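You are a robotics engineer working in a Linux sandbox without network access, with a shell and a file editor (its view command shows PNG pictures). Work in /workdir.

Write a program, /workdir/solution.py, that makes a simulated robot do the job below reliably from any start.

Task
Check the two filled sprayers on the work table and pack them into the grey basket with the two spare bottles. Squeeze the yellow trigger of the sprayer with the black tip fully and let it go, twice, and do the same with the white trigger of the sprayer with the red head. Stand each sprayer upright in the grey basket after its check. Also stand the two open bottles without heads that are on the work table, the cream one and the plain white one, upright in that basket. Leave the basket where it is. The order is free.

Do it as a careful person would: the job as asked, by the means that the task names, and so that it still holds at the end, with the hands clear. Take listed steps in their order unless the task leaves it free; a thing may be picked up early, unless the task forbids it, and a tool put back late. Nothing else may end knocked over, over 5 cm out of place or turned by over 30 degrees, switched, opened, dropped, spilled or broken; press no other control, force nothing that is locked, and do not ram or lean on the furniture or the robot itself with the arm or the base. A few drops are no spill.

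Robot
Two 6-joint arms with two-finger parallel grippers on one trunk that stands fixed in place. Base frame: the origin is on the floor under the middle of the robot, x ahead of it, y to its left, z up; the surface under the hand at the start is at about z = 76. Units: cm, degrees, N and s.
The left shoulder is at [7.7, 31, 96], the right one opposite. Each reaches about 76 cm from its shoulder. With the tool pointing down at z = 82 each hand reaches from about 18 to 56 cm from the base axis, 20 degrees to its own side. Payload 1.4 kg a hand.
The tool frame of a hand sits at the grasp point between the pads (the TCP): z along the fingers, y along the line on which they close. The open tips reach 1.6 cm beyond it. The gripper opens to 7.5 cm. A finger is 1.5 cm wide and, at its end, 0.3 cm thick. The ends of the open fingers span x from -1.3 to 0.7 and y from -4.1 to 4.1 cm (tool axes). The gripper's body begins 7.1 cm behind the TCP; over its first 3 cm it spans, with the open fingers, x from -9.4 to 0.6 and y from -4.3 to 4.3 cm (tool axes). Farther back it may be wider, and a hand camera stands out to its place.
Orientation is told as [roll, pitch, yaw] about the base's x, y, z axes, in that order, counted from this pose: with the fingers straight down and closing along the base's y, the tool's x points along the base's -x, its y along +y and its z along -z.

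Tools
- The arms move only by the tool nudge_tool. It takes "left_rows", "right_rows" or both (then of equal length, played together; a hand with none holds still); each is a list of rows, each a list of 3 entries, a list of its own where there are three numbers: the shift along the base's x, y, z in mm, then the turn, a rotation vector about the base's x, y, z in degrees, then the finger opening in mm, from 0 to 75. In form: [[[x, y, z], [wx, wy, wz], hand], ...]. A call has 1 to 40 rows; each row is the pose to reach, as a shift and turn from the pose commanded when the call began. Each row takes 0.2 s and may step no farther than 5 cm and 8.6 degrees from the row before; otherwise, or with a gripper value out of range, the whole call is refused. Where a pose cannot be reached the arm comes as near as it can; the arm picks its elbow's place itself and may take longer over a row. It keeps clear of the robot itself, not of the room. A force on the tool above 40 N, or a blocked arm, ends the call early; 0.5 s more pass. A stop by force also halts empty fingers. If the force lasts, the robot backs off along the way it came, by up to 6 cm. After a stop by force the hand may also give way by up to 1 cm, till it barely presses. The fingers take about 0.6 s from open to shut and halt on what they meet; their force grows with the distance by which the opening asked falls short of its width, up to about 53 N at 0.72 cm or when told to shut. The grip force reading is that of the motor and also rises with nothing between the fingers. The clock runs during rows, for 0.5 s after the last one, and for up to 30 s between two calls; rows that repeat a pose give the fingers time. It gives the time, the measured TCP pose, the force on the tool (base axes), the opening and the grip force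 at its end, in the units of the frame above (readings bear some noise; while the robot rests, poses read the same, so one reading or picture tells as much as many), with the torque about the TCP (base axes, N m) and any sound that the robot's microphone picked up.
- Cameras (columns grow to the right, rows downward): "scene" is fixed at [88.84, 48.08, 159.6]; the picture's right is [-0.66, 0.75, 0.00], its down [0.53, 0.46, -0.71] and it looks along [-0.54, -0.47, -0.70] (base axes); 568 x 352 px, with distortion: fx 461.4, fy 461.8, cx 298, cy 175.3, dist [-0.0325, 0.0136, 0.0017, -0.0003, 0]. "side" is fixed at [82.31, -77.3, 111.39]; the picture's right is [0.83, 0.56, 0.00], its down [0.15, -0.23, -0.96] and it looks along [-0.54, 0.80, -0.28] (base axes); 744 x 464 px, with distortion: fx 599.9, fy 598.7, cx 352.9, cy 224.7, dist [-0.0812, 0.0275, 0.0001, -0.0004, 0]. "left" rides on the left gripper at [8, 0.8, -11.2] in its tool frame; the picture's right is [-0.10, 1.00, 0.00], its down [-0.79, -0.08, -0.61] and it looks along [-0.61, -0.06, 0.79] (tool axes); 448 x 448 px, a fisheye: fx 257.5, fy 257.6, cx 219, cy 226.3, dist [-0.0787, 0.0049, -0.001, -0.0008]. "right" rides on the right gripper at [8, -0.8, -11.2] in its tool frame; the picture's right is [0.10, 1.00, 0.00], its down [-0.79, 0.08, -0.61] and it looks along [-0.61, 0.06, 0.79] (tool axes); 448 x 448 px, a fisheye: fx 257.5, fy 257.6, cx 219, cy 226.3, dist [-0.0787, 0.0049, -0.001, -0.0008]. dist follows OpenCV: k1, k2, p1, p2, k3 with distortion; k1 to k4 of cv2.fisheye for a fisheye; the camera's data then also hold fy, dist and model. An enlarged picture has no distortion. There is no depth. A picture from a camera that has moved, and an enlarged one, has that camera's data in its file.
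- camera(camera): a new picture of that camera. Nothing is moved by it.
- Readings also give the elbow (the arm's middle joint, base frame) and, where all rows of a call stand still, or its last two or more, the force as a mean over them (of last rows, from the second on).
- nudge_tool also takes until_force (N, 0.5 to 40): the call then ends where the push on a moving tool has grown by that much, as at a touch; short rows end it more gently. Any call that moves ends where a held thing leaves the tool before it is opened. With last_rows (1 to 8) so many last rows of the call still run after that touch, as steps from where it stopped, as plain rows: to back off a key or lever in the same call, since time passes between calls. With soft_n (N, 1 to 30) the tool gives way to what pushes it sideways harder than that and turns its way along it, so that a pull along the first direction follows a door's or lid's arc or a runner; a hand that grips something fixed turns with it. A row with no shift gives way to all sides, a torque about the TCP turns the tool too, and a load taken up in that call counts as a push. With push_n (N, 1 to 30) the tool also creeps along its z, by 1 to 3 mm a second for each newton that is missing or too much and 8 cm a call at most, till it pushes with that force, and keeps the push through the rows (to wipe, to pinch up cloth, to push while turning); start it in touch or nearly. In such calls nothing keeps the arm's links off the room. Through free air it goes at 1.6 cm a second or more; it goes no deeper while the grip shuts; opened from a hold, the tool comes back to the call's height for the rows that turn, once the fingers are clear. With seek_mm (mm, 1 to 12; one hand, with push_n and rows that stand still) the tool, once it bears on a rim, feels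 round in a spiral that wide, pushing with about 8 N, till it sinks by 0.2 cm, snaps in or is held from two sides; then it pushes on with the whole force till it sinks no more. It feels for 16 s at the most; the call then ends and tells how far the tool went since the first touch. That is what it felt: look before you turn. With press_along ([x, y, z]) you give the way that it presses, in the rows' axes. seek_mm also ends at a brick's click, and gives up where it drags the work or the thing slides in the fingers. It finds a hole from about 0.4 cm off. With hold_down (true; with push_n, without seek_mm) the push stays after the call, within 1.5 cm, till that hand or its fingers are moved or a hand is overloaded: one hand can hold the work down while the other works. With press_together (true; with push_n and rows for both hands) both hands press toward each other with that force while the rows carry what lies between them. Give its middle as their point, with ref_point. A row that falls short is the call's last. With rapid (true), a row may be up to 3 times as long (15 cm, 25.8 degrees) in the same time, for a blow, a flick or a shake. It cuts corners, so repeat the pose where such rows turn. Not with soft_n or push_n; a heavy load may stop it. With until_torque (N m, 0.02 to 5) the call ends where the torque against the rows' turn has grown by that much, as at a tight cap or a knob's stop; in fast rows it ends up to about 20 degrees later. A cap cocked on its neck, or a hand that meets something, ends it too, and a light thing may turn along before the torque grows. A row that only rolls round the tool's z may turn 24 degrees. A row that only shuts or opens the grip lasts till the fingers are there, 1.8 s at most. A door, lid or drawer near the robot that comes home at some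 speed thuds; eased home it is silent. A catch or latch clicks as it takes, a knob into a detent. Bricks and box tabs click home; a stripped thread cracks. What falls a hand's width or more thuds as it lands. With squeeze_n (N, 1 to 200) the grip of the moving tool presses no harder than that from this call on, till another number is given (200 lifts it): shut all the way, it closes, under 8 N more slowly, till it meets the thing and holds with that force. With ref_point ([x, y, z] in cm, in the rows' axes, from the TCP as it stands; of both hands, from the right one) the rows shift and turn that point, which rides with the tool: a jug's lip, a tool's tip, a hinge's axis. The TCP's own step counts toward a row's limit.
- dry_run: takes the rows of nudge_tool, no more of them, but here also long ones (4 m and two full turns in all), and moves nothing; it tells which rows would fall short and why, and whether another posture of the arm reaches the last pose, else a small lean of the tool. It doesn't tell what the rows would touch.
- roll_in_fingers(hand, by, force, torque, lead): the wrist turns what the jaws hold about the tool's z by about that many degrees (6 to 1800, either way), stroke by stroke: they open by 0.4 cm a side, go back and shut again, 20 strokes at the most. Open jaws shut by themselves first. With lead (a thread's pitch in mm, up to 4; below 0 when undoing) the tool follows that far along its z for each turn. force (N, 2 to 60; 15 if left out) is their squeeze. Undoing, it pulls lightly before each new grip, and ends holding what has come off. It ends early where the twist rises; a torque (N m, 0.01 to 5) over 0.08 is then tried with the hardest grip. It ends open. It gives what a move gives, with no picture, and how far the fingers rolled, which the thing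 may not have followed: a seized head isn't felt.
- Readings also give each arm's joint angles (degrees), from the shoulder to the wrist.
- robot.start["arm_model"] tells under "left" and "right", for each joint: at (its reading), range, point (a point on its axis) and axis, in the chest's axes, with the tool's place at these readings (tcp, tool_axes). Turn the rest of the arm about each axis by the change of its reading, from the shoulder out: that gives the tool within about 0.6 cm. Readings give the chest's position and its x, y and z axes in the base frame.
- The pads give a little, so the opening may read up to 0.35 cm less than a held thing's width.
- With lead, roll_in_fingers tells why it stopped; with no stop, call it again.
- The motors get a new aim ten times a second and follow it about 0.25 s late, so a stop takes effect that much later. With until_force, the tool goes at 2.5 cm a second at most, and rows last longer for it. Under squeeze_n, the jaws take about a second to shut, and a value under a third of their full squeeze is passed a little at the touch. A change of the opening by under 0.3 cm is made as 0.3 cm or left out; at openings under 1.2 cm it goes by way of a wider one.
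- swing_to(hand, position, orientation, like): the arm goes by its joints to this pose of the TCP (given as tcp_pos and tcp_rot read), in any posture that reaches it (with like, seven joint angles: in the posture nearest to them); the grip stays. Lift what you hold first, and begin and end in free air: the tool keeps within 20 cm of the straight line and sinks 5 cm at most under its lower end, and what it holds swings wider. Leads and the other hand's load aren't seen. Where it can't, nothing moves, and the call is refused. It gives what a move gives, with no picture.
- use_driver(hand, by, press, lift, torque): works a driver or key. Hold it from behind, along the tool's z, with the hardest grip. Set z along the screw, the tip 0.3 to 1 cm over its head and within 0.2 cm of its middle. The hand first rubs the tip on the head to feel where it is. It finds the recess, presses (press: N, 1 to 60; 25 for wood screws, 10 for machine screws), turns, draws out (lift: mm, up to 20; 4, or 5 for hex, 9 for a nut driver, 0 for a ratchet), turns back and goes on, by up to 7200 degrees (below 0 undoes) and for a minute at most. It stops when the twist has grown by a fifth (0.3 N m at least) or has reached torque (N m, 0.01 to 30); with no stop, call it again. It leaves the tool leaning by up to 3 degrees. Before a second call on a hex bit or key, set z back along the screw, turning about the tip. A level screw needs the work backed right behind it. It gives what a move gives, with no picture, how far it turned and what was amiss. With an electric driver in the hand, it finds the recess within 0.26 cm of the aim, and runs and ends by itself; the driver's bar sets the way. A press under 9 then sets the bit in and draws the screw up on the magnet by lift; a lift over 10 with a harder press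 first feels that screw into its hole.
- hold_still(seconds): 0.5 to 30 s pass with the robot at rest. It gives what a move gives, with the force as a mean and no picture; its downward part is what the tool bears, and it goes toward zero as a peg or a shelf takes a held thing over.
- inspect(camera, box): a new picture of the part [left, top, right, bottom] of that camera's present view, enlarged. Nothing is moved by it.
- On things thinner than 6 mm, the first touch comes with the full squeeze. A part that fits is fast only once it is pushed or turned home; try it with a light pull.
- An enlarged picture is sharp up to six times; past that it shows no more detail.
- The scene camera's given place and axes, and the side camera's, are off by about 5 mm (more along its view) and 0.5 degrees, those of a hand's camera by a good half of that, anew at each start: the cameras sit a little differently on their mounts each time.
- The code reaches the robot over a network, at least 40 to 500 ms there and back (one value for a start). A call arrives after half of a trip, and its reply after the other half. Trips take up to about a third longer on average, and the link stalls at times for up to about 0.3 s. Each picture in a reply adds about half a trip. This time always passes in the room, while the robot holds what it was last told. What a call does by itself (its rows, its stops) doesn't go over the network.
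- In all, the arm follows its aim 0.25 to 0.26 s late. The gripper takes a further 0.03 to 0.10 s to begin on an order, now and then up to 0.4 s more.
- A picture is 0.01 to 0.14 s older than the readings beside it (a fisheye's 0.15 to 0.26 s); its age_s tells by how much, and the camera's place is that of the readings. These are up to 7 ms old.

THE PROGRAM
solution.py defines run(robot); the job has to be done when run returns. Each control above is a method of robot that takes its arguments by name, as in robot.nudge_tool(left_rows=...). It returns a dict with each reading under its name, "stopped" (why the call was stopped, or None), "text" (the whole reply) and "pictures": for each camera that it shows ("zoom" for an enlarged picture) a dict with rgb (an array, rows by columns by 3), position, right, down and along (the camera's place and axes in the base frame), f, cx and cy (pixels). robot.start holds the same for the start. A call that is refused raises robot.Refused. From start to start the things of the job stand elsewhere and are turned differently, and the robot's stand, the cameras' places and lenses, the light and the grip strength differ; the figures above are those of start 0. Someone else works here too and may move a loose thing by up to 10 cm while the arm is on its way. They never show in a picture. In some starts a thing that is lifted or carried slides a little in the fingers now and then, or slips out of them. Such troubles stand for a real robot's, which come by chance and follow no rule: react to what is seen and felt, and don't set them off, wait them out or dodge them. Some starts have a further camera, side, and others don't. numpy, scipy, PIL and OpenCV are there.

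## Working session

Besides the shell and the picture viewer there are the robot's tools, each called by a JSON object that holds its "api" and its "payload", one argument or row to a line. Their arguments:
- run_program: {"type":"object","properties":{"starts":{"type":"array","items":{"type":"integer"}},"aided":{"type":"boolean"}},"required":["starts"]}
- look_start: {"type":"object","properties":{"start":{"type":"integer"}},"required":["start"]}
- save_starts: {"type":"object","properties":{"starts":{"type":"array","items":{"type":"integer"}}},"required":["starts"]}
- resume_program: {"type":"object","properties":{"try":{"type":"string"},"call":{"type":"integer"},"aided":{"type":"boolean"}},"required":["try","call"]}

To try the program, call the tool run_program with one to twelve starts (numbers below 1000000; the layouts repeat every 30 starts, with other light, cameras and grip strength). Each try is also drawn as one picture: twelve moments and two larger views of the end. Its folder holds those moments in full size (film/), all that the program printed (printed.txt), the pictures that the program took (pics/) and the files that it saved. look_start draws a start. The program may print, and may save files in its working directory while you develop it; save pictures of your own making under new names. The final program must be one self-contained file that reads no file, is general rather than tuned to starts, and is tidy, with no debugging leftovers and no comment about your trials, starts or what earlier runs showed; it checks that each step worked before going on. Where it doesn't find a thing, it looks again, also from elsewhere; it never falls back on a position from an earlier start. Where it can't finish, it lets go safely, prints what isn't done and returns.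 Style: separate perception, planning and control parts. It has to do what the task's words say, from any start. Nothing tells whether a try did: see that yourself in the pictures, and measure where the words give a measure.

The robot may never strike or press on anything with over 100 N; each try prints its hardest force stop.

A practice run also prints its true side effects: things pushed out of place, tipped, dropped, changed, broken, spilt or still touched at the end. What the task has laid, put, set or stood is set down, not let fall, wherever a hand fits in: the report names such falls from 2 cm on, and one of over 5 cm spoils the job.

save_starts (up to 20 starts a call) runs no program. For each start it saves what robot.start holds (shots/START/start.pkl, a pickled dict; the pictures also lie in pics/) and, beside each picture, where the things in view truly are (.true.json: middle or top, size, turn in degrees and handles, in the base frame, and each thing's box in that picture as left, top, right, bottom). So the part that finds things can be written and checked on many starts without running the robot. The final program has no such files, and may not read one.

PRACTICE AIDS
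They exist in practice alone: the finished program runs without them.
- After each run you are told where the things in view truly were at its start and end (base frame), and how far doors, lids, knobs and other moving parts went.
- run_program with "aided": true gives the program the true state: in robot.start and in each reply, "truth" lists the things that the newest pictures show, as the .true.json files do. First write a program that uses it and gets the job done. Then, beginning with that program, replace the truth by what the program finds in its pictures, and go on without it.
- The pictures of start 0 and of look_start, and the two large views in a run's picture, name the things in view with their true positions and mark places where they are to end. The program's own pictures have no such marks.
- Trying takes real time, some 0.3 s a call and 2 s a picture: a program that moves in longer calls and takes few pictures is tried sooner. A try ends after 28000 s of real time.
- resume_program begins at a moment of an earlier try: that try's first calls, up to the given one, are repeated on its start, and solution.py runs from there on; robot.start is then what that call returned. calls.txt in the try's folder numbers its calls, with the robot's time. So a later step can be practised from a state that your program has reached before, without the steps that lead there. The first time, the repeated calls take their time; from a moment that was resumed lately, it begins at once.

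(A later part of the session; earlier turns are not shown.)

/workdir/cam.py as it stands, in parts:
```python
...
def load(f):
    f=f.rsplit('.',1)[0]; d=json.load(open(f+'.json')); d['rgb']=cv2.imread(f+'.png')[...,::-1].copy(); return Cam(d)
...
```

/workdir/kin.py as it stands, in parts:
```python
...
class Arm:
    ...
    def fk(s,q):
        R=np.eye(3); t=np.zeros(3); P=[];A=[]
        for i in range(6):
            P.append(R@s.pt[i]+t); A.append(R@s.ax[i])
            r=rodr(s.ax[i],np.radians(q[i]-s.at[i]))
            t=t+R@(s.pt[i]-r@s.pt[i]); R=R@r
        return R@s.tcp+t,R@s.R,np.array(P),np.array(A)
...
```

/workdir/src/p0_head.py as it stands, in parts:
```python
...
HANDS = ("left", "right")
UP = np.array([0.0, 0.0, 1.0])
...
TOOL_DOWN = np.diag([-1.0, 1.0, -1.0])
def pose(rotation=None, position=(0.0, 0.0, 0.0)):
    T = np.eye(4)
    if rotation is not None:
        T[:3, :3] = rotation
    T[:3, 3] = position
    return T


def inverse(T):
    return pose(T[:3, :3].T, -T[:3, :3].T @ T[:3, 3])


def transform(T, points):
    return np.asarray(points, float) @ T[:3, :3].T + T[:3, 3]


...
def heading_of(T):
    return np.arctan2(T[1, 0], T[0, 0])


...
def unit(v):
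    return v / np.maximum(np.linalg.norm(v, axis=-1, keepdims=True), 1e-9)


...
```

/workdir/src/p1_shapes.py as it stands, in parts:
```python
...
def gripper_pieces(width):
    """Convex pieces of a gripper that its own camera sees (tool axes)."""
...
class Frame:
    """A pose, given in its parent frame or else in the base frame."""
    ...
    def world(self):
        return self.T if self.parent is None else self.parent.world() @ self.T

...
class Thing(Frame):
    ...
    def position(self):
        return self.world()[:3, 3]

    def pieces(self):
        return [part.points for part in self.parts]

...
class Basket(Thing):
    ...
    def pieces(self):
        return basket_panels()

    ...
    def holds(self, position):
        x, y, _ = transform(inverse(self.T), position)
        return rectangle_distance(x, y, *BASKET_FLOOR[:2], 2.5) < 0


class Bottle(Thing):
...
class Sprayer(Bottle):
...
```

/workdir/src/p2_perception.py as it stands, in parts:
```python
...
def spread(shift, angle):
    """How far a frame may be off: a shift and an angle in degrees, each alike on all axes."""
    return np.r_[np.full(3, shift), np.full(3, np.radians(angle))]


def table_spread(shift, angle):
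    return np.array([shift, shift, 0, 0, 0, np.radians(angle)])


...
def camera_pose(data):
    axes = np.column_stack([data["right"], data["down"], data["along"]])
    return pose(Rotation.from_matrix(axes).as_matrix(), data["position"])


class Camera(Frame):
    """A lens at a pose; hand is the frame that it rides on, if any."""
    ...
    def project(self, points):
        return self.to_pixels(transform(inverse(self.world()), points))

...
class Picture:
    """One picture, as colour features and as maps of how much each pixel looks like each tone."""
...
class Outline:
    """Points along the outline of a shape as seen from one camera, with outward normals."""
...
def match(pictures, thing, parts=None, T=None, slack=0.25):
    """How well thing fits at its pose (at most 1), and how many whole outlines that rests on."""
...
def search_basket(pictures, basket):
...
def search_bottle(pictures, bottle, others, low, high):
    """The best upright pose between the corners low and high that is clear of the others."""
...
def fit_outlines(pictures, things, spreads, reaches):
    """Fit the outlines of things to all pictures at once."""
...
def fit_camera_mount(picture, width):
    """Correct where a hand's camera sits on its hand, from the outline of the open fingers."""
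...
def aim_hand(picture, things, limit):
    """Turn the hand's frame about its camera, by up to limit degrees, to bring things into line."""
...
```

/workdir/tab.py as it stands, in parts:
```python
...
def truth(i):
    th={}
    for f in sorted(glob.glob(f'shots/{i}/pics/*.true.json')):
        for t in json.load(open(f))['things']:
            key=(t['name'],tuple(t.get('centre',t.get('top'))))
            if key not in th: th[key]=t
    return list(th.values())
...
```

```bash
cd /workdir && cat kin.py explib.py mk.sh tp.py tab.py; cat e2.py | head -80
```

```text
import numpy as np, pickle
from scipy.spatial.transform import Rotation as Rot
R0=np.diag([-1.,1,-1])
def rpy2R(r): return Rot.from_euler('xyz',r,degrees=True).as_matrix()@R0
def R2rpy(R): return Rot.from_matrix(R@R0).as_euler('xyz',degrees=True)
def rodr(a,t):
    K=np.array([[0,-a[2],a[1]],[a[2],0,-a[0]],[-a[1],a[0],0]])
    return np.eye(3)+np.sin(t)*K+(1-np.cos(t))*K@K
class Arm:
    def __init__(s,start,h):
        m=start['arm_model'][h]; k=[0,1,3,4,5,6]
        C=np.array(start['chest axes']).T; c=np.array(start['chest position'])
        s.at=np.array(m['at'])[k]; s.rng=np.array(m['range'])[k]
        s.pt=np.array(m['point'])[k]@C.T+c; s.ax=np.array(m['axis'])[k]@C.T
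        s.ax/=np.linalg.norm(s.ax,axis=1)[:,None]
        s.tcp=C@np.array(m['tcp'])+c; s.R=C@np.array(m['tool_axes']).T
    def fk(s,q):
        R=np.eye(3); t=np.zeros(3); P=[];A=[]
        for i in range(6):
            P.append(R@s.pt[i]+t); A.append(R@s.ax[i])
            r=rodr(s.ax[i],np.radians(q[i]-s.at[i]))
            t=t+R@(s.pt[i]-r@s.pt[i]); R=R@r
        return R@s.tcp+t,R@s.R,np.array(P),np.array(A)
    def ik(s,p,R,q=None,n=60):
        q=(s.at if q is None else q).copy()
        for _ in range(n):
            pp,RR,P,A=s.fk(q)
            e=np.r_[p-pp,20*Rot.from_matrix(R@RR.T).as_rotvec()]
            if np.linalg.norm(e)<1e-2: break
            J=np.c_[np.cross(A,pp-P),20*A].T
            d=np.degrees(J.T@np.linalg.solve(J@J.T+0.3*np.eye(6),e))
            d*=min(1,20/np.abs(d).max())
            q=np.clip(q+d,s.rng[:,0],s.rng[:,1])
        return q,np.linalg.norm(e)
if __name__=='__main__':
    st=pickle.load(open('shots/0/start.pkl','rb'))
    a=Arm(st,'left')
    np.set_printoptions(precision=1,suppress=True,linewidth=160)
    p,R,P,A=a.fk(np.array([0,0,90,90,90,0.])); print(p,R,P,A)
    for x in (27,32,37,42):
        for pitch in (30,45,60,75,90):
            out=[]
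            for back in (0,4,8):
                R=rpy2R([0,-pitch,0]); q,e=a.ik(np.array([x,27,91.])-back*R[:,2],R); out.append(f'{q} {e:.1f}')
            print(x,pitch,*out)
    for pitch in (0,10,20,30,45,60):
      for z in (90,105):
        for x in np.arange(45,90,.5):
            q,e=a.ik(np.array([x,30,z]),rpy2R([0,-pitch,0]))
            if e>.1: break
        print('pitch',pitch,'z',z,'reach',x-6.5,q)
class X:
    def __init__(s,robot):
        s.r=robot; s.last=robot.start; s.arm={h:Arm(robot.start,h) for h in('left','right')}
        s.cmd={h:s.pose(h) for h in s.arm}; s.w={h:75 for h in s.arm}
    def pose(s,h): return np.array(s.last[h+'_tcp_pos']),rpy2R(s.last[h+'_tcp_rot'])
    def q(s,h): return np.array(s.last[h+'_joint angles'])[[0,1,3,4,5,6]]
    def go(s,h,p,R,w=None,step=3,rot=6,hold=0,**kw):
        p0,R0_=s.cmd[h]; p=np.array(p,float)
        if w is not None: s.w[h]=w
        rv=Rot.from_matrix(R@R0_.T).as_rotvec(degrees=True); d=p-p0
        n=int(max(1,np.ceil(np.linalg.norm(d)/step),np.ceil(np.linalg.norm(rv)/rot)))
        rows=[[(10*d*k/n).tolist(),(rv*k/n).tolist(),s.w[h]] for k in range(1,n+1)]
        rows+=[rows[-1]]*hold
        s.last=s.r.nudge_tool(**{h+'_rows':rows},**kw); s.cmd[h]=(p,R)
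        pp,RR=s.pose(h)
        print(h,'t',s.last['time'],'cmd',np.round(p,1),'err',np.round(pp-p,2),np.round(Rot.from_matrix(RR@R.T).as_rotvec(degrees=True),1),'F',s.last[h+'_contact_force'],'w',s.last[h+'_grip_width'],s.last[h+'_finger_force'],s.last['stopped'],list(s.last.get('pictures',{})))
        return s.last
    def reach(s,h,p,R,**kw):
        s.go(h,p,R,**kw)
        for _ in range(2):
            pp,RR=s.pose(h)
            if np.linalg.norm(pp-p)<.15: break
            s.go(h,s.cmd[h][0]+p-pp,R@RR.T@s.cmd[h][1])
    def zoom(s,cam,P,r):
        c=s.r.start['pictures'][cam]; H,W=c['rgb'].shape[:2]
        d=np.array(P)-c['position']; z=d@c['along']; k=c['f']/z
        u=np.array([c['cx']+k*(d@c['right']), c['cy']+k*(d@c['down'])])
        box=[max(0,int(u[0]-r*k*W/H)),max(0,int(u[1]-r*k)),min(W,int(u[0]+r*k*W/H)),min(H,int(u[1]+r*k))]
        try: return s.r.inspect(camera=cam,box=box)
        except s.r.Refused as e: print(e)
    def T(s,name,src=None):
        return [t for t in (src or s.r.start)['truth'] if t['name']==name]
    def joint(s,h,p,R,w=None,**kw):
        a=s.arm[h]; p0,R0_=s.cmd[h]; q0,_=a.ik(p0,R0_,s.q(h)); q1,e=a.ik(np.array(p,float),R,q0)
        if e>.1: print('UNREACHABLE',p,q1,e); return
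        if w is not None: s.w[h]=w
        n=1
        while True:
            F=[a.fk(q0+(q1-q0)*k/n)[:2] for k in range(n+1)]
            if all(np.linalg.norm(A[0]-B[0])<3.5 and Rot.from_matrix(A[1]@B[1].T).magnitude()<np.radians(7) for A,B in zip(F,F[1:])): break
            n+=1
        rows=[[(10*(P-p0)).tolist(),Rot.from_matrix(Q@R0_.T).as_rotvec(degrees=True).tolist(),s.w[h]] for P,Q in F[1:]]
        s.last=s.r.nudge_tool(**{h+'_rows':rows},**kw); s.cmd[h]=(np.array(p,float),R)
        pp,RR=s.pose(h)
        odd=[k+': '+str(v) for k,v in s.last.items() if 'reach' in k or 'clear' in k]
        print(h,'t',s.last['time'],'cmd',np.round(p,1),'q',np.round(q1),'err',np.round(pp-p,2),np.round(Rot.from_matrix(RR@R.T).as_rotvec(degrees=True),1),'F',s.last[h+'_contact_force'],s.last['stopped'],odd)
        if odd or s.last['stopped']: s.cmd[h]=(pp,RR)
        return s.last
    def shot(s,cam,box=None):
        r=s.r.camera(camera=cam) if box is None else s.r.inspect(camera=cam,box=box)
        pic=list(r['pictures'].values())[0]
        s.log=getattr(s,'log',[]); s.log.append(dict(cam=cam,box=box,pic=pic,read={k:v for k,v in s.last.items() if k not in('pictures','text','truth')},truth=r.get('truth')))
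        return pic
    def save(s):
        pickle.dump(dict(start={k:v for k,v in s.r.start.items()},log=s.log),open('log.pkl','wb'))
    def zbox(s,cam,P,r):
        c=s.r.start['pictures'][cam]; H,W=c['rgb'].shape[:2]
        d=np.array(P)-c['position']; z=d@c['along']; k=c['f']/z
        u=np.array([c['cx']+k*(d@c['right']), c['cy']+k*(d@c['down'])])
        return [max(0,int(u[0]-r*k*W/H)),max(0,int(u[1]-r*k)),min(W,int(u[0]+r*k*W/H)),min(H,int(u[1]+r*k))]
#!/bin/bash
(sed '/^if __name__/,$d' kin.py; cat explib.py; cat $1) > solution.py
import pickle,sys,time
for f in('p0_head','p1_shapes','p2_perception'): exec(open(f'src/{f}.py').read())
from tab import truth
def tool(s,h): return pose(Rotation.from_euler('xyz',s[h+'_tcp_rot'],degrees=True).as_matrix()@TOOL_DOWN,s[h+'_tcp_pos'])
if __name__=='__main__':
  ims=[];E=[]
  for i in range(40):
    s=pickle.load(open(f'shots/{i}/start.pkl','rb')); row=[]
    for n,d in s['pictures'].items():
        c=Camera(d,Frame(tool(s,n)) if n in HANDS else None); p=Picture(c,d['rgb']); row.append(c.wood)
        if n in HANDS: fit_camera_mount(p,7.49); E.append(c.T[:3,3]-c.nominal[:3,3])
        if (i,n) in((2,'scene'),(5,'scene'),(7,'scene'),(4,'scene'),(2,'left'),(9,'right')):
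            t=p.tones; v=t[0][...,None]*[255,255,255]+(t[1]-t[0])[...,None]*[255,100,0]+t[2][...,None]*[0,0,255]+t[3][...,None]*[0,255,255]
            ims.append(np.vstack([cv2.resize(a,(400,280)) for a in(d['rgb'][...,::-1],np.clip(v,0,255).astype(np.uint8))]))
    if i<10: print(i,np.round(row,2).tolist())
  print(np.round(np.std(E,0),2),np.round(np.abs(E).max(0),2))
  cv2.imwrite('v/a.png',np.vstack([np.hstack(ims[:3]),np.hstack(ims[3:])]))
import pickle, json, glob, numpy as np
def truth(i):
    th={}
    for f in sorted(glob.glob(f'shots/{i}/pics/*.true.json')):
        for t in json.load(open(f))['things']:
            key=(t['name'],tuple(t.get('centre',t.get('top'))))
            if key not in th: th[key]=t
    return list(th.values())
if __name__=='__main__':
  for i in range(24,40):
    s=pickle.load(open(f'shots/{i}/start.pkl','rb'))
    th=truth(i)
    print(i, len(s['pictures']), s['pictures']['scene']['position'], ' '.join(f"{t['name'][:3]}{t['centre'][:2]}{t['yaw'] if t['name']=='basket' else ''}" for t in th if t['name'] in('basket','spray bottle')))
  names=set()
  for i in range(40):
    names|={t['name'] for t in truth(i)}
  print(names)
def run(robot):
    x=X(robot)
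    B=sorted([t['centre'] for t in x.T('spray bottle')]); K=x.T('basket')[0]['centre']
    for h,g in(('left',1),('right',-1)):
        p,R=x.pose(h)
        x.joint(h,[p[0]-2,p[1],103],rpy2R([0,-15,0]))
        x.joint(h,[27,g*28,114],rpy2R([0,-28,-g*8])); x.shot(h)
    x.shot('scene'); x.shot('side')
    for cam in('scene','side'):
        for b in B:
            try: x.shot(cam,x.zbox(cam,[b[0],b[1],86],13))
            except robot.Refused as e: print(e)
        x.shot(cam,x.zbox(cam,K,17))
    for h,g in(('left',1),('right',-1)):
        S,O=[b for b in B if b[1]*g>0]
        x.joint(h,[30,g*16,112],rpy2R([0,-28,-g*32])); x.shot(h)
        x.joint(h,[40,g*10,106],rpy2R([0,-40,-g*30])); x.shot(h)
        x.joint(h,[44,g*8,104],rpy2R([0,-20,-g*30])); x.shot(h)
        x.joint(h,[40,g*20,108],rpy2R([0,-30,0])); x.shot(h)
        x.joint(h,[O[0]-3,O[1],104],rpy2R([0,-25,0])); x.shot(h); x.shot(h,[90,20,350,280])
        x.joint(h,[S[0],S[1]-g*4,106],rpy2R([0,-30,g*80])); x.shot(h)
        x.joint(h,[S[0],S[1]-g*4,101],rpy2R([0,-45,g*85])); x.shot(h); x.shot(h,[90,20,350,280])
        x.joint(h,[S[0]-4,S[1],108],rpy2R([0,-40,0]))
        x.joint(h,[S[0]-4,S[1]+g*1.5,100],rpy2R([0,-50,0])); x.shot(h); x.shot(h,[90,20,350,280])
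        x.joint(h,[S[0]-4,S[1]+g*1.5,93],rpy2R([0,-55,0])); x.shot(h); x.shot(h,[90,20,350,280])
        x.joint(h,[S[0]-4,S[1]+g*1.5,103],rpy2R([0,-50,0]))
        x.joint(h,[27,g*28,114],rpy2R([0,-28,-g*8])); x.shot(h)
    x.save()
```

View /workdir/start0/pics/000_scene.png

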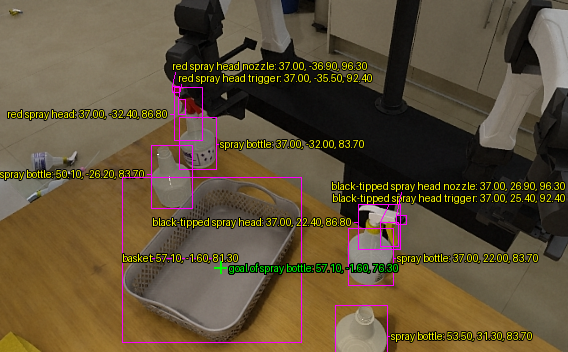

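View /workdir/start0/pics/000_side.png

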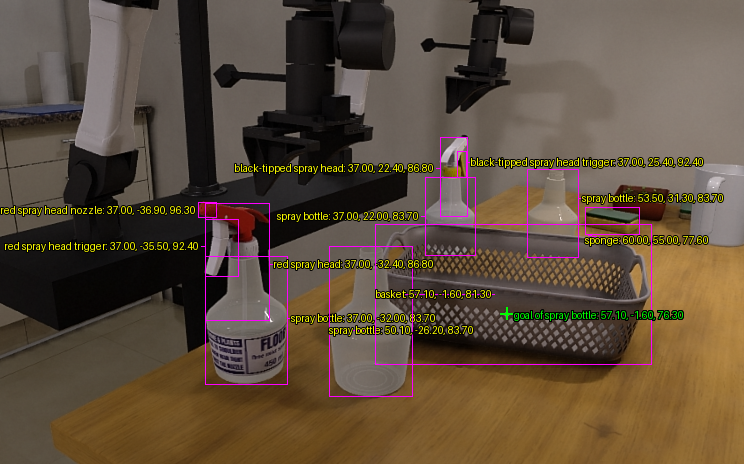

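```bash
cd /workdir && python3 - <<'E'
import pickle,numpy as np
from kin import *
np.set_printoptions(precision=2,suppress=True,linewidth=160)
for i in (0,7):
  st=pickle.load(open(f'shots/{i}/start.pkl','rb'))
  print(st['chest position'],st['chest axes'], [k for k in st])
  for h in('left','right'):
    a=Arm(st,h)
    if i==0: print(st['arm_model'][h])
    p,R,P,A=a.fk(np.array([0,0,90,90,90,0.])); print(h,p,R.ravel()); print(np.c_[P,A])
import glob
print(np.array([pickle.load(open(f'shots/{i}/start.pkl','rb'))['chest position'] for i in range(40)]).std(0))
print({k:(v if k!='rgb' else v.shape) for k,v in st['pictures']['left'].items()})
E
```

```text
[-0.02, 0.01, 95.99] [[1.0, -0.0002, 0.0], [0.0002, 1.0, 0.0], [0.0, 0.0, 1.0]] ['stopped', 'text', 'time', 'left_tcp_pos', 'left_tcp_rot', 'left_contact_force', 'left_torque', 'left_grip_width', 'left_finger_force', 'left_joint angles', 'left_elbow', 'right_tcp_pos', 'right_tcp_rot', 'right_contact_force', 'right_torque', 'right_grip_width', 'right_finger_force', 'right_joint angles', 'right_elbow', 'chest position', 'chest axes', 'pictures', 'arm_model']
{'at': [-30.71, 6.03, 0.0, 91.5, 82.39, 90.8, -30.67], 'range': [[-148.0, 173.0], [-88.0, 118.0], [0.0, 0.0], [2.0, 175.0], [-88.0, 88.0], [2.0, 178.0], [-118.0, 118.0]], 'point': [[6.0, 30.0, -4.09], [7.72, 31.02, 0.0], [7.72, 31.02, 0.0], [10.1, 32.43, 26.25], [31.66, 45.24, 28.99], [35.07, 47.26, 21.6], [31.65, 45.29, 18.06]], 'axis': [[0.0, 0.0, -1.0], [-0.5107, 0.8598, 0.0], [0.0, 0.0, 0.0], [-0.5107, 0.8598, 0.0], [-0.5107, 0.8598, 0.0], [0.8598, 0.5107, 0.0014], [0.0059, -0.0127, 0.9999]], 'slides': [False, False, False, False, False, False, False], 'tcp': [27.17, 45.46, 4.99], 'tool_axes': [[-1.0, -0.0008, 0.0058], [-0.0007, 0.9999, 0.0127], [-0.0059, 0.0127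, -0.9999]]}
left [ 28.08  30.01 104.36] [-1.  0.  0.  0.  1. -0. -0. -0. -1.]
[[  5.99  30.01  91.9    0.     0.    -1.  ]
 [  7.99  30.01  95.99   0.     1.     0.  ]
 [  7.98  30.   122.39   0.     1.     0.  ]
 [ 32.48  30.   128.39   0.     1.     0.  ]
 [ 36.44  30.   120.99   1.    -0.     0.  ]
 [ 32.48  30.   117.46  -0.     0.     1.  ]]
{'at': [15.9, 12.96, 0.0, 93.63, 73.19, 89.49, 15.88], 'range': [[-148.0, 173.0], [-88.0, 118.0], [0.0, 0.0], [2.0, 175.0], [-88.0, 88.0], [2.0, 178.0], [-118.0, 118.0]], 'point': [[6.0, -30.0, -4.09], [7.92, -29.45, 0.0], [7.92, -29.45, 0.0], [13.62, -27.83, 25.73], [37.85, -20.93, 24.48], [41.67, -19.84, 17.1], [37.88, -20.89, 13.55]], 'axis': [[0.0, 0.0, 1.0], [-0.2739, 0.9618, 0.0], [0.0, 0.0, 0.0], [-0.2739, 0.9618, 0.0], [-0.2739, 0.9618, 0.0], [-0.9618, -0.2739, -0.0039], [0.0013, 0.0095, -1.0]], 'slides': [False, False, False, False, False, False, False], 'tcp': [33.5, -20.77, 0.45], 'tool_axes': [[-1.0, -0.0003, -0.0013], [-0.0003, 1.0, 0.0095], [0.0013, 0.0095, -1.0]]}
right [ 28.08 -30.   104.36] [-1.  0.  0.  0.  1. -0. -0. -0. -1.]
[[  5.97 -29.99  91.9    0.     0.     1.  ]
 [  7.97 -29.99  95.99   0.     1.     0.  ]
 [  7.98 -29.99 122.39   0.     1.    -0.  ]
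 [ 32.48 -30.   128.39   0.     1.    -0.  ]
 [ 36.42 -30.   120.99  -1.     0.    -0.  ]
 [ 32.47 -30.   117.46   0.    -0.    -1.  ]]
[0.0, 0.01, 95.98] [[1.0, -0.0002, 0.0], [0.0002, 1.0, 0.0], [0.0, 0.0, 1.0]] ['stopped', 'text', 'time', 'left_tcp_pos', 'left_tcp_rot', 'left_contact_force', 'left_torque', 'left_grip_width', 'left_finger_force', 'left_joint angles', 'left_elbow', 'right_tcp_pos', 'right_tcp_rot', 'right_contact_force', 'right_torque', 'right_grip_width', 'right_finger_force', 'right_joint angles', 'right_elbow', 'chest position', 'chest axes', 'pictures', 'arm_model']
left [ 28.11  30.   104.35] [-1.  0.  0.  0.  1. -0.  0. -0. -1.]
[[  6.01  30.01  91.89   0.     0.    -1.  ]
 [  8.    30.    95.98   0.     1.     0.  ]
 [  8.01  30.01 122.38   0.     1.     0.  ]
 [ 32.51  30.   128.38   0.     1.     0.  ]
 [ 36.45  30.   120.97   1.    -0.    -0.  ]
 [ 32.51  30.   117.45  -0.     0.     1.  ]]
right [ 28.09 -30.   104.34] [-1.  0. -0.  0.  1.  0.  0.  0. -1.]
[[  5.99 -29.99  91.89   0.     0.     1.  ]
 [  8.   -29.99  95.98   0.     1.     0.  ]
 [  7.99 -29.99 122.38   0.     1.     0.  ]
 [ 32.49 -30.   128.37   0.     1.     0.  ]
 [ 36.45 -30.   120.98  -1.     0.     0.  ]
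 [ 32.49 -30.   117.44  -0.     0.    -1.  ]]
[0.01 0.01 0.01]
{'position': array([ 20.11,  44.22, 107.44]), 'right': array([0.09, 1.  , 0.01]), 'down': array([ 0.79, -0.08,  0.61]), 'along': array([ 0.61, -0.05, -0.79]), 'f': 257.5, 'cx': 219.0, 'cy': 226.3, 'fy': 257.6, 'dist': array([-0.08,  0.  , -0.  , -0.  ]), 'model': 'fisheye', 'age_s': 0.203, 'rgb': (448, 448, 3)}
```

```bash
cd /workdir && python3 - <<'E'
import pickle,numpy as np,json
from tab import truth
for t in truth(0): print(t)
L=pickle.load(open('runs/005_start6/log.pkl','rb'))
print(L['log'][20]['read'])
E
ls runs; ls runs/005_start6 runs/005_start6/film
```

```text
{'name': 'black-tipped spray head trigger', 'centre': [37.0, 25.4, 92.4], 'handles': [[37.0, 26.4, 91.1]], 'moves': 'turns', 'axis': [-1.0, 0.0, 0.0], 'pivot': [37.0, 25.2, 94.9], 'now': -0.0, 'shut_open': [0.0, 20.0], 'box': [57, 233, 95, 270]}
{'name': 'spray bottle', 'centre': [37.0, 22.0, 83.7], 'size': [9.1, 9.1, 15.5], 'yaw': -90.0, 'tilt': 0, 'foot_top_z': [76.0, 91.5], 'box': [56, 171, 120, 246]}
{'name': 'grey basket', 'top': [57.1, -1.6, 76.3], 'size': [27.6, 19.2], 'yaw': 16.0}
{'name': 'red spray head trigger', 'centre': [37.0, -35.5, 92.4], 'handles': [[37.0, -36.4, 91.1]], 'moves': 'turns', 'axis': [1.0, 0.0, 0.0], 'pivot': [37.0, -35.2, 94.9], 'now': -0.0, 'shut_open': [0.0, 20.0]}
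{'name': 'spray bottle', 'centre': [37.0, -32.0, 83.7], 'size': [9.1, 9.1, 15.5], 'yaw': 90.0, 'tilt': 0, 'foot_top_z': [76.0, 91.5], 'box': [-44, 201, -19, 246]}
{'name': 'spray bottle', 'centre': [50.1, -26.2, 83.7], 'size': [9.1, 9.1, 15.5], 'yaw': -88.0, 'tilt': 0, 'foot_top_z': [76.0, 91.5], 'box': [-32, 236, 8, 297]}
{'name': 'spray bottle', 'centre': [53.5, 31.3, 83.7], 'size': [9.1, 9.1, 15.5], 'yaw': -11.0, 'tilt': 0, 'foot_top_z': [76.0, 91.5], 'box': [155, 251, 185, 323]}
{'name': 'red spray head', 'centre': [37.0, -32.4, 86.8], 'size': [8.2, 3.3, 19.9], 'yaw': 90.0, 'tilt': 0, 'foot_top_z': [76.8, 96.7]}
{'name': 'red spray head nozzle', 'centre': [37.0, -36.9, 96.3], 'handles': [[37.0, -36.9, 96.3]], 'moves': 'turns', 'axis': [0.0, -0.93, 0.37], 'pivot': [37.0, -36.3, 96.1], 'now': 90.0, 'shut_open': [0.0, 90.0]}
{'name': 'black-tipped spray head nozzle', 'centre': [37.0, 26.9, 96.3], 'handles': [[37.0, 26.9, 96.3]], 'moves': 'turns', 'axis': [0.0, 0.93, 0.37], 'pivot': [37.0, 26.3, 96.1], 'now': 90.0, 'shut_open': [0.0, 90.0], 'box': [60, 265, 76, 283]}
{'name': 'black-tipped spray head', 'centre': [37.0, 22.4, 86.8], 'size': [8.2, 3.3, 19.9], 'yaw': -90.0, 'tilt': 0, 'foot_top_z': [76.8, 96.7], 'box': [33, 210, 89, 284]}
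{'name': 'basket', 'centre': [57.1, -1.6, 81.3], 'size': [33.3, 24.8, 10.7], 'yaw': 16.0, 'tilt': 0, 'foot_top_z': [76.0, 86.7], 'handles': [[41.2, -6.0, 86.0], [73.0, 2.8, 86.0]], 'box': [-13, 218, 100, 346]}
{'name': 'sponge', 'centre': [60.0, 55.0, 77.6], 'corners': [[64.9, 57.2, 76.3], [56.1, 58.7, 76.3], [55.1, 52.8, 77.7], [63.9, 51.3, 78.9]], 'top_z': 79.2, 'box': [263, 266, 291, 306]}
{'stopped': None, 'time': 21.2, 'left_tcp_pos': [52.09, 32.47, 104.13], 'left_tcp_rot': [0.0, -25.3, 0.2], 'left_contact_force': [-10.0, -1.1, -6.2], 'left_torque': [0.02, -0.06, 0.04], 'left_grip_width': 7.5, 'left_finger_force': 0.2, 'left_joint angles': [-3.3, 33.5, 0.0, 47.5, 73.7, 88.7, -2.8], 'left_elbow': [22.61, 30.91, 117.99], 'right_tcp_pos': [27.03, -27.88, 113.6], 'right_tcp_rot': [0.0, -27.7, 7.9], 'right_contact_force': [0.0, -0.3, -2.9], 'right_torque': [-0.03, -0.04, -0.01], 'right_grip_width': 7.5, 'right_finger_force': 0.1, 'right_joint angles': [5.3, -17.2, 0.0, 82.4, 87.2, 88.8, -2.3], 'right_elbow': [0.19, -30.52, 121.2], "left joints allow a turn about the tool's z of": [120.0, -120.0], 'chest position': [0.02, 0.02, 95.99], 'chest axes': [[1.0, 0.0, 0.0], [0.0, 1.0, 0.0], [0.0, 0.0, 1.0]]}
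003_start3
004_start33
005_start13
005_start6
006_start6
runs/005_start6:
calls.txt
film
film.png
log.pkl
pics
printed.txt
solution.py

runs/005_start6/film:
00_0s.png
01_7s.png
02_8s.png
03_13s.png
04_19s.png
05_25s.png
06_32s.png
07_37s.png
08_42s.png
09_48s.png
10_53s.png
11_53s.png
```

```bash
cd /workdir && cat > src/p1b_arm.py <<'E'


# Balls (x, y, z, radius) that enclose the gripper in tool axes; a finger's y counts from its pad.
FINGER_BALLS = np.array([[0.1, 0.2, 0.9, 0.8], [-0.7, 0.3, -0.7, 1.3], [-1.4, 0.5, -3.2, 2.0],
                         [-4.8, 0.5, -4.2, 1.8], [-8.0, 0.5, -4.9, 1.6]])
GRIPPER_BALLS = np.array([[x, y, -8.0, 2.8] for x in (-1.5, -4.4, -7.3) for y in (-2.3, 2.3)]
                         + [[-4.4, 0, z, 3.4] for z in (-12.0, -15.5, -19.0)]
                         + [[1.0, 0, -12.5, 1.6], [4.5, 0, -12.5, 1.6], [8.5, 0, -12.0, 2.6]])
WRIST_IN_TOOL = np.array([-4.4, 0.0, -16.6])
UPPER_ARM, FOREARM, WRIST_LINK = 26.4, 25.22, 7.4
FOREARM_CRANK = 13.76
JOINT_LIMITS = np.array([[-120, 120], [-88, 118], [2, 175], [-88, 88], [-88, 88], [-118, 118]])
FULL_WIDTH = 7.5


def carried(poses, balls):
    """The balls as they lie at each of many poses."""
    centres = balls[:, :3] @ np.swapaxes(poses[:, :3, :3], 1, 2) + poses[:, None, :3, 3]
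    return np.concatenate([centres, np.tile(balls[:, 3:], (len(poses), 1, 1))], -1)


class Arm:
    """An arm: the tool's pose as read, the hand where it truly is, and what it holds."""

    def __init__(self, name):
        self.name = name
        self.side = 1 if name == "left" else -1
        self.base = np.array([6.0, 30.0 * self.side, 96.0])
        self.reading = Frame(np.eye(4))
        self.hand = Frame(np.eye(4), self.reading)
        self.width = FULL_WIDTH
        self.load = None

    def tool(self):
        return self.hand.world()

    def bearing(self, position):
        return np.degrees(np.arctan2(position[1] - self.base[1], position[0] - self.base[0]))

    def postures(self, tools):
        """For many true tool poses: the room left to the limits (cm) and the links' balls."""
        read = tools @ inverse(self.hand.T)
        wrist = read[:, :3, :3] @ WRIST_IN_TOOL + read[:, :3, 3]
        out = unit((wrist - self.base) * [1, 1, 0])
        across = np.cross(UP, out)
        x, y, z = np.moveaxis(read[:, :3, :3], 2, 0)
        pitch = np.arctan2((z * out).sum(1), -z[:, 2])
        link = np.sin(pitch)[:, None] * out - np.cos(pitch)[:, None] * UP
        shoulder, knuckle = self.base + 2.0 * out, wrist - WRIST_LINK * link
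        span = np.linalg.norm(knuckle - shoulder, axis=1)
        bend = np.arccos(np.clip((span ** 2 - UPPER_ARM ** 2 - FOREARM ** 2)
                                 / (2 * UPPER_ARM * FOREARM), -1, 1))
        lean = (np.arctan2(((knuckle - shoulder) * out).sum(1), (knuckle - shoulder)[:, 2])
                - np.arctan2(FOREARM * np.sin(bend), UPPER_ARM + FOREARM * np.cos(bend)))
        joints = np.degrees([np.arctan2(out[:, 1], out[:, 0]), lean, bend,
                             np.pi - pitch - lean - bend, np.arcsin((z * across).sum(1)),
                             np.arctan2(-(x * across).sum(1), (y * across).sum(1))]).T
        joints += [0, 0, FOREARM_CRANK, -FOREARM_CRANK, 0, 0]
        play = np.minimum(joints - JOINT_LIMITS[:, 0], JOINT_LIMITS[:, 1] - joints).min(1)
        room = np.minimum(play / 3, UPPER_ARM + FOREARM - span)
        elbow = shoulder + UPPER_ARM * (np.sin(lean)[:, None] * out + np.cos(lean)[:, None] * UP)
        centres = ([shoulder + (elbow - shoulder) * k / 4 for k in range(4)]
                   + [elbow + (knuckle - elbow) * k / 4 for k in range(5)]
                   + [wrist + 4.0 * np.cross(link, across)])
        return room, np.dstack([np.stack(centres, 1), np.full((len(tools), len(centres)), 4.2)])

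    def gripper_balls(self, tools, width):
        finger = FINGER_BALLS + [0, width / 2, 0, 0]
        return carried(tools, np.vstack([finger, finger * [1, -1, 1, 1], GRIPPER_BALLS]))

    def balls(self):
        tool = self.tool()[None]
        return np.vstack([self.postures(tool)[1][0], self.gripper_balls(tool, self.width)[0]])
E
python3 - <<'E'
import re
s=open('/workdir/src/p0_head.py').read()
s=s.replace('''def inverse(T):
    return pose(T[:3, :3].T, -T[:3, :3].T @ T[:3, 3])
''','''def inverse(T):
    return np.linalg.inv(T)
''')
open('/workdir/src/p0_head.py','w').write(s)
E
cat > src/p2b_scene.py <<'E'


class Scene:
    """What is known about the things, the hands and the cameras."""

    def __init__(self, start):
        self.basket = Basket()
        self.bottles = [Sprayer("sprayer with the red head", RED, PALE, RED),
                        Sprayer("sprayer with the black tip", PALE, YELLOW, DARK),
                        Bottle("first open bottle"), Bottle("second open bottle")]
        self.things = [self.basket] + self.bottles
        self.arms = {name: Arm(name) for name in HANDS}
        self.note(start)
        self.cameras = {name: Camera(data, self.arms[name].hand if name in HANDS else None)
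                        for name, data in start["pictures"].items()}
        for name, arm in self.arms.items():
            fit_camera_mount(Picture(self.cameras[name], start["pictures"][name]["rgb"]), arm.width)
            self.cameras[name].wood = None

    def note(self, reply):
        for name, arm in self.arms.items():
            axes = Rotation.from_euler("xyz", reply[name + "_tcp_rot"], degrees=True).as_matrix()
            arm.reading.T = pose(axes @ TOOL_DOWN, reply[name + "_tcp_pos"])
            arm.width = reply[name + "_grip_width"]

    def known(self):
        return [thing for thing in self.things if thing.found]

    def develop(self, shots):
        """Pictures from what the cameras returned, by camera name."""
        for name, arm in self.arms.items():
            if name in shots:
                arm.reading.T = camera_pose(shots[name]) @ inverse(self.cameras[name].nominal)
        pictures = [Picture(self.cameras[name], data["rgb"]) for name, data in shots.items()]
        self.sketch(pictures)
        return pictures

    def sketch(self, pictures):
        for picture in pictures:
            picture.sketches = {}
            for arm in self.arms.values():
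                if picture.camera.hand is arm.hand:
                    picture.sketch(arm, [transform(arm.tool(), piece)
                                         for piece in gripper_pieces(arm.width)])
                else:
                    picture.sketch(arm, balls=arm.balls())
            for thing in self.known():
                picture.sketch(thing, [transform(thing.world(), piece) for piece in thing.pieces()])

    def detect(self, pictures, thing, low=WORK_AREA[0], high=WORK_AREA[1]):
        """Search for thing between the corners low and high; adopt the pose if it fits well."""
        if thing is self.basket:
            T = search_basket(pictures, thing)
        else:
            others = [other for other in self.known() if other is not thing]
            T = search_bottle(pictures, thing, others, low, high)
        if T is None:
            return False
        before, thing.T = thing.T, T
        fit_outlines(pictures, [thing], {thing: table_spread(0.5, 5)}, (4, 3))
        fit, seen = match(pictures, thing, slack=0.45)
        if thing.has_head:
            fit = min(fit, match(pictures, thing, thing.parts[2:], slack=0.3)[0] + 0.15)
        print("detect", thing.name, np.round(thing.position(), 1), round(fit, 2), round(seen, 2))  # DEV
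        if fit < 0.4 or seen < 0.35:
            thing.T = before
            return False
        thing.found = True
        self.sketch(pictures)
        return True

    def survey(self, pictures):
        """Find what is still missing, and bring all cameras into line with each other."""
        fixed = [picture for picture in pictures if picture.camera.hand is None]
        moving = [picture for picture in pictures if picture.camera.hand is not None]
        for thing in self.things:
            if not thing.found:
                self.detect(fixed, thing)
        if self.known():
            for picture in moving:
                aim_hand(picture, self.known(), 9)
            self.align(pictures, (12, 8, 5, 3))
        for thing in self.things:
            if not thing.found:
                self.detect(pictures, thing)
        self.align(pictures, (5, 3, 2, 2))

    def align(self, pictures, reaches):
        spreads = {thing: table_spread(1.0, 8) for thing in self.known()}
        for picture in pictures:
            camera = picture.camera
            spreads[camera.hand or camera] = spread(0.8, 3) if camera.hand else spread(0.3, 0.3)
        self.sketch(pictures)
        fit_outlines(pictures, self.known(), spreads, reaches)
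        self.sketch(pictures)
E
cat > dev.py <<'E'
import pickle,sys,time,glob
for f in sorted(glob.glob('/workdir/src/p*.py'),key=lambda f:f.replace('_','0')): exec(compile(open(f).read(),f,'exec'))
np.set_printoptions(precision=2,suppress=True,linewidth=170)
def draw(pic_rgb,camera,scene,k=2):
    im=cv2.resize(pic_rgb[...,::-1],None,fx=k,fy=k,interpolation=cv2.INTER_CUBIC)
    for t in scene.known():
        o=Outline(t.parts,t.world(),camera,0.5)
        for u in camera.project(o.points):
            cv2.circle(im,tuple(np.round((u+.5)*k-.5).astype(int).tolist()),1,(0,255,0),-1)
    return im
def true_poses(truth):
    B=[t for t in truth if t['name']=='spray bottle' and t['centre'][2]>70]; K=[t for t in truth if t['name']=='basket']
    return B,K
def errors(scene,truth):
    B,K=true_poses(truth); out=[]
    for t in scene.things:
        if not t.found: out.append('MISSING'); continue
        p=t.position(); c=K if t is scene.basket else B
        if not c: out.append('?'); continue
        b=min(c,key=lambda b:np.hypot(*(p[:2]-b['centre'][:2])))
        e=p[:2]-b['centre'][:2]; a=np.degrees(heading_of(t.world()))-b['yaw']
        out.append(f'{e[0]:.1f},{e[1]:.1f}'+(f',{(a+90)%180-90:.0f}°' if t is scene.basket else f',{a%360-180:.0f}°' if t.has_head else ''))
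    return ' | '.join(out)
E
cat > t1.py <<'E'
from dev import *
from kin import Arm as KA
s=pickle.load(open('shots/0/start.pkl','rb'))
sc=Scene(s)
for h in HANDS:
    k=KA(s,h); a=sc.arms[h]
    for q in ([10,20,70,40,60,30],[-40,-20,120,-30,150,-100]):
        p,R,P,A=k.fk(np.array(q,float)); room,b=a.postures(pose(R,p)[None]); print(room,b[0,[0,4,8],:3]-P[1:4],b[0,9,:3]-P[4])
for n in (6,13):
    L=pickle.load(open(f'runs/005_start{n}/log.pkl','rb'))
    for names in (['left','right','scene','side'],['left','right','scene']):
        t=time.time(); sc=Scene(L['start']); sc.note(L['log'][3]['read'])
        shots={l['cam']:l['pic'] for l in L['log'][:4] if l['cam'] in names}
        P=sc.develop(shots); sc.survey(P)
        print(errors(sc,L['start']['truth']),time.time()-t)
        for a in sc.arms.values(): print(a.hand.T[:3,3],Rotation.from_matrix(a.hand.T[:3,:3]).as_rotvec(degrees=True))
    ims=[draw(shots[k]['rgb'],sc.cameras[k],sc) for k in ('left','right')]
    cv2.imwrite(f'v/a{n}.png',np.hstack(ims))
E
python3 t1.py
```

```text
[6.11] [[ 0.01 -0.01  0.01]
 [ 0.02 -0.01  0.01]
 [ 0.02 -0.02 -0.02]] [ 0.05 -0.02  0.01]
[6.02] [[ 0.01 -0.01  0.01]
 [ 0.02 -0.01  0.02]
 [-0.01  0.01  0.02]] [-0.02  0.02  0.06]
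[6.11] [[ 0.03 -0.01  0.01]
 [ 0.02 -0.    0.01]
 [ 0.02  0.01 -0.02]] [0.05 0.02 0.02]
[6.02] [[ 0.02 -0.01  0.01]
 [ 0.02  0.01  0.  ]
 [-0.   -0.02  0.01]] [-0.02 -0.02  0.06]
detect grey basket [50.6  3.3 76. ] 0.77 2.0
detect sprayer with the red head [ 32.1 -26.4  76. ] 0.78 1.73
detect sprayer with the black tip [32.  27.3 76. ] 0.78 2.0
detect first open bottle [55.1 32.6 76. ] 0.82 1.79
detect second open bottle [ 55.1 -30.4  76. ] 0.83 1.67
0.1,0.2,-0° | 0.2,0.4,0° | 0.2,0.1,-2° | 0.0,0.1 | 0.1,0.4 4.622787714004517
[-0.31  0.04 -0.48] [-2.12 -3.05 -1.34]
[0.49 0.52 1.07] [-1.6   4.8  -1.65]
detect grey basket [50.7  3.3 76. ] 0.96 1.0
detect sprayer with the red head [ 32.1 -26.5  76. ] 0.85 1.0
detect sprayer with the black tip [32.  27.5 76. ] 0.75 1.0
detect first open bottle [ 55.1 -30.4  76. ] 0.97 1.0
detect second open bottle [55.2 32.9 76. ] 0.9 1.0
0.3,0.2,-1° | 0.3,0.5,0° | 0.5,0.2,-1° | 0.1,0.5 | 0.3,0.0 2.4862093925476074
[-0.54  0.16 -0.35] [-2.04 -3.06 -1.16]
[0.37 0.61 1.16] [-1.55  4.85 -1.46]
detect grey basket [53.9 -0.2 76. ] 0.63 2.0
detect sprayer with the red head [ 42.1 -27.1  76. ] 0.66 1.78
detect sprayer with the black tip [42.  27.1 76. ] 0.72 1.79
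detect first open bottle [ 53.9 -40.   76. ] 0.61 1.71
detect second open bottle [66.2 29.4 76. ] 0.9 1.48
0.4,0.1,-0° | 0.4,0.2,-2° | 0.4,0.0,-1° | 0.4,0.3 | 0.3,0.0 4.389401435852051
[-0.28  0.17  0.42] [ 0.36 -0.    1.26]
[-0.17  0.39 -0.1 ] [ 0.68 -1.59 -6.43]
detect grey basket [54.2 -0.4 76. ] 0.65 1.0
detect sprayer with the red head [ 42.7 -26.6  76. ] 0.53 0.75
detect sprayer with the black tip [42.3 27.1 76. ] 0.82 1.0
detect first open bottle [ 54.3 -40.1  76. ] 0.57 1.0
detect second open bottle [66.5 29.6 76. ] 0.97 0.61
0.5,0.5,-0° | 0.6,0.6,-1° | 0.5,0.3,-2° | 0.6,0.8 | 0.4,0.4 2.2356033325195312
[-0.31  0.4   0.46] [ 0.23 -0.04  1.13]
[-0.47  0.7   0.15] [ 0.57 -1.58 -6.53]
```

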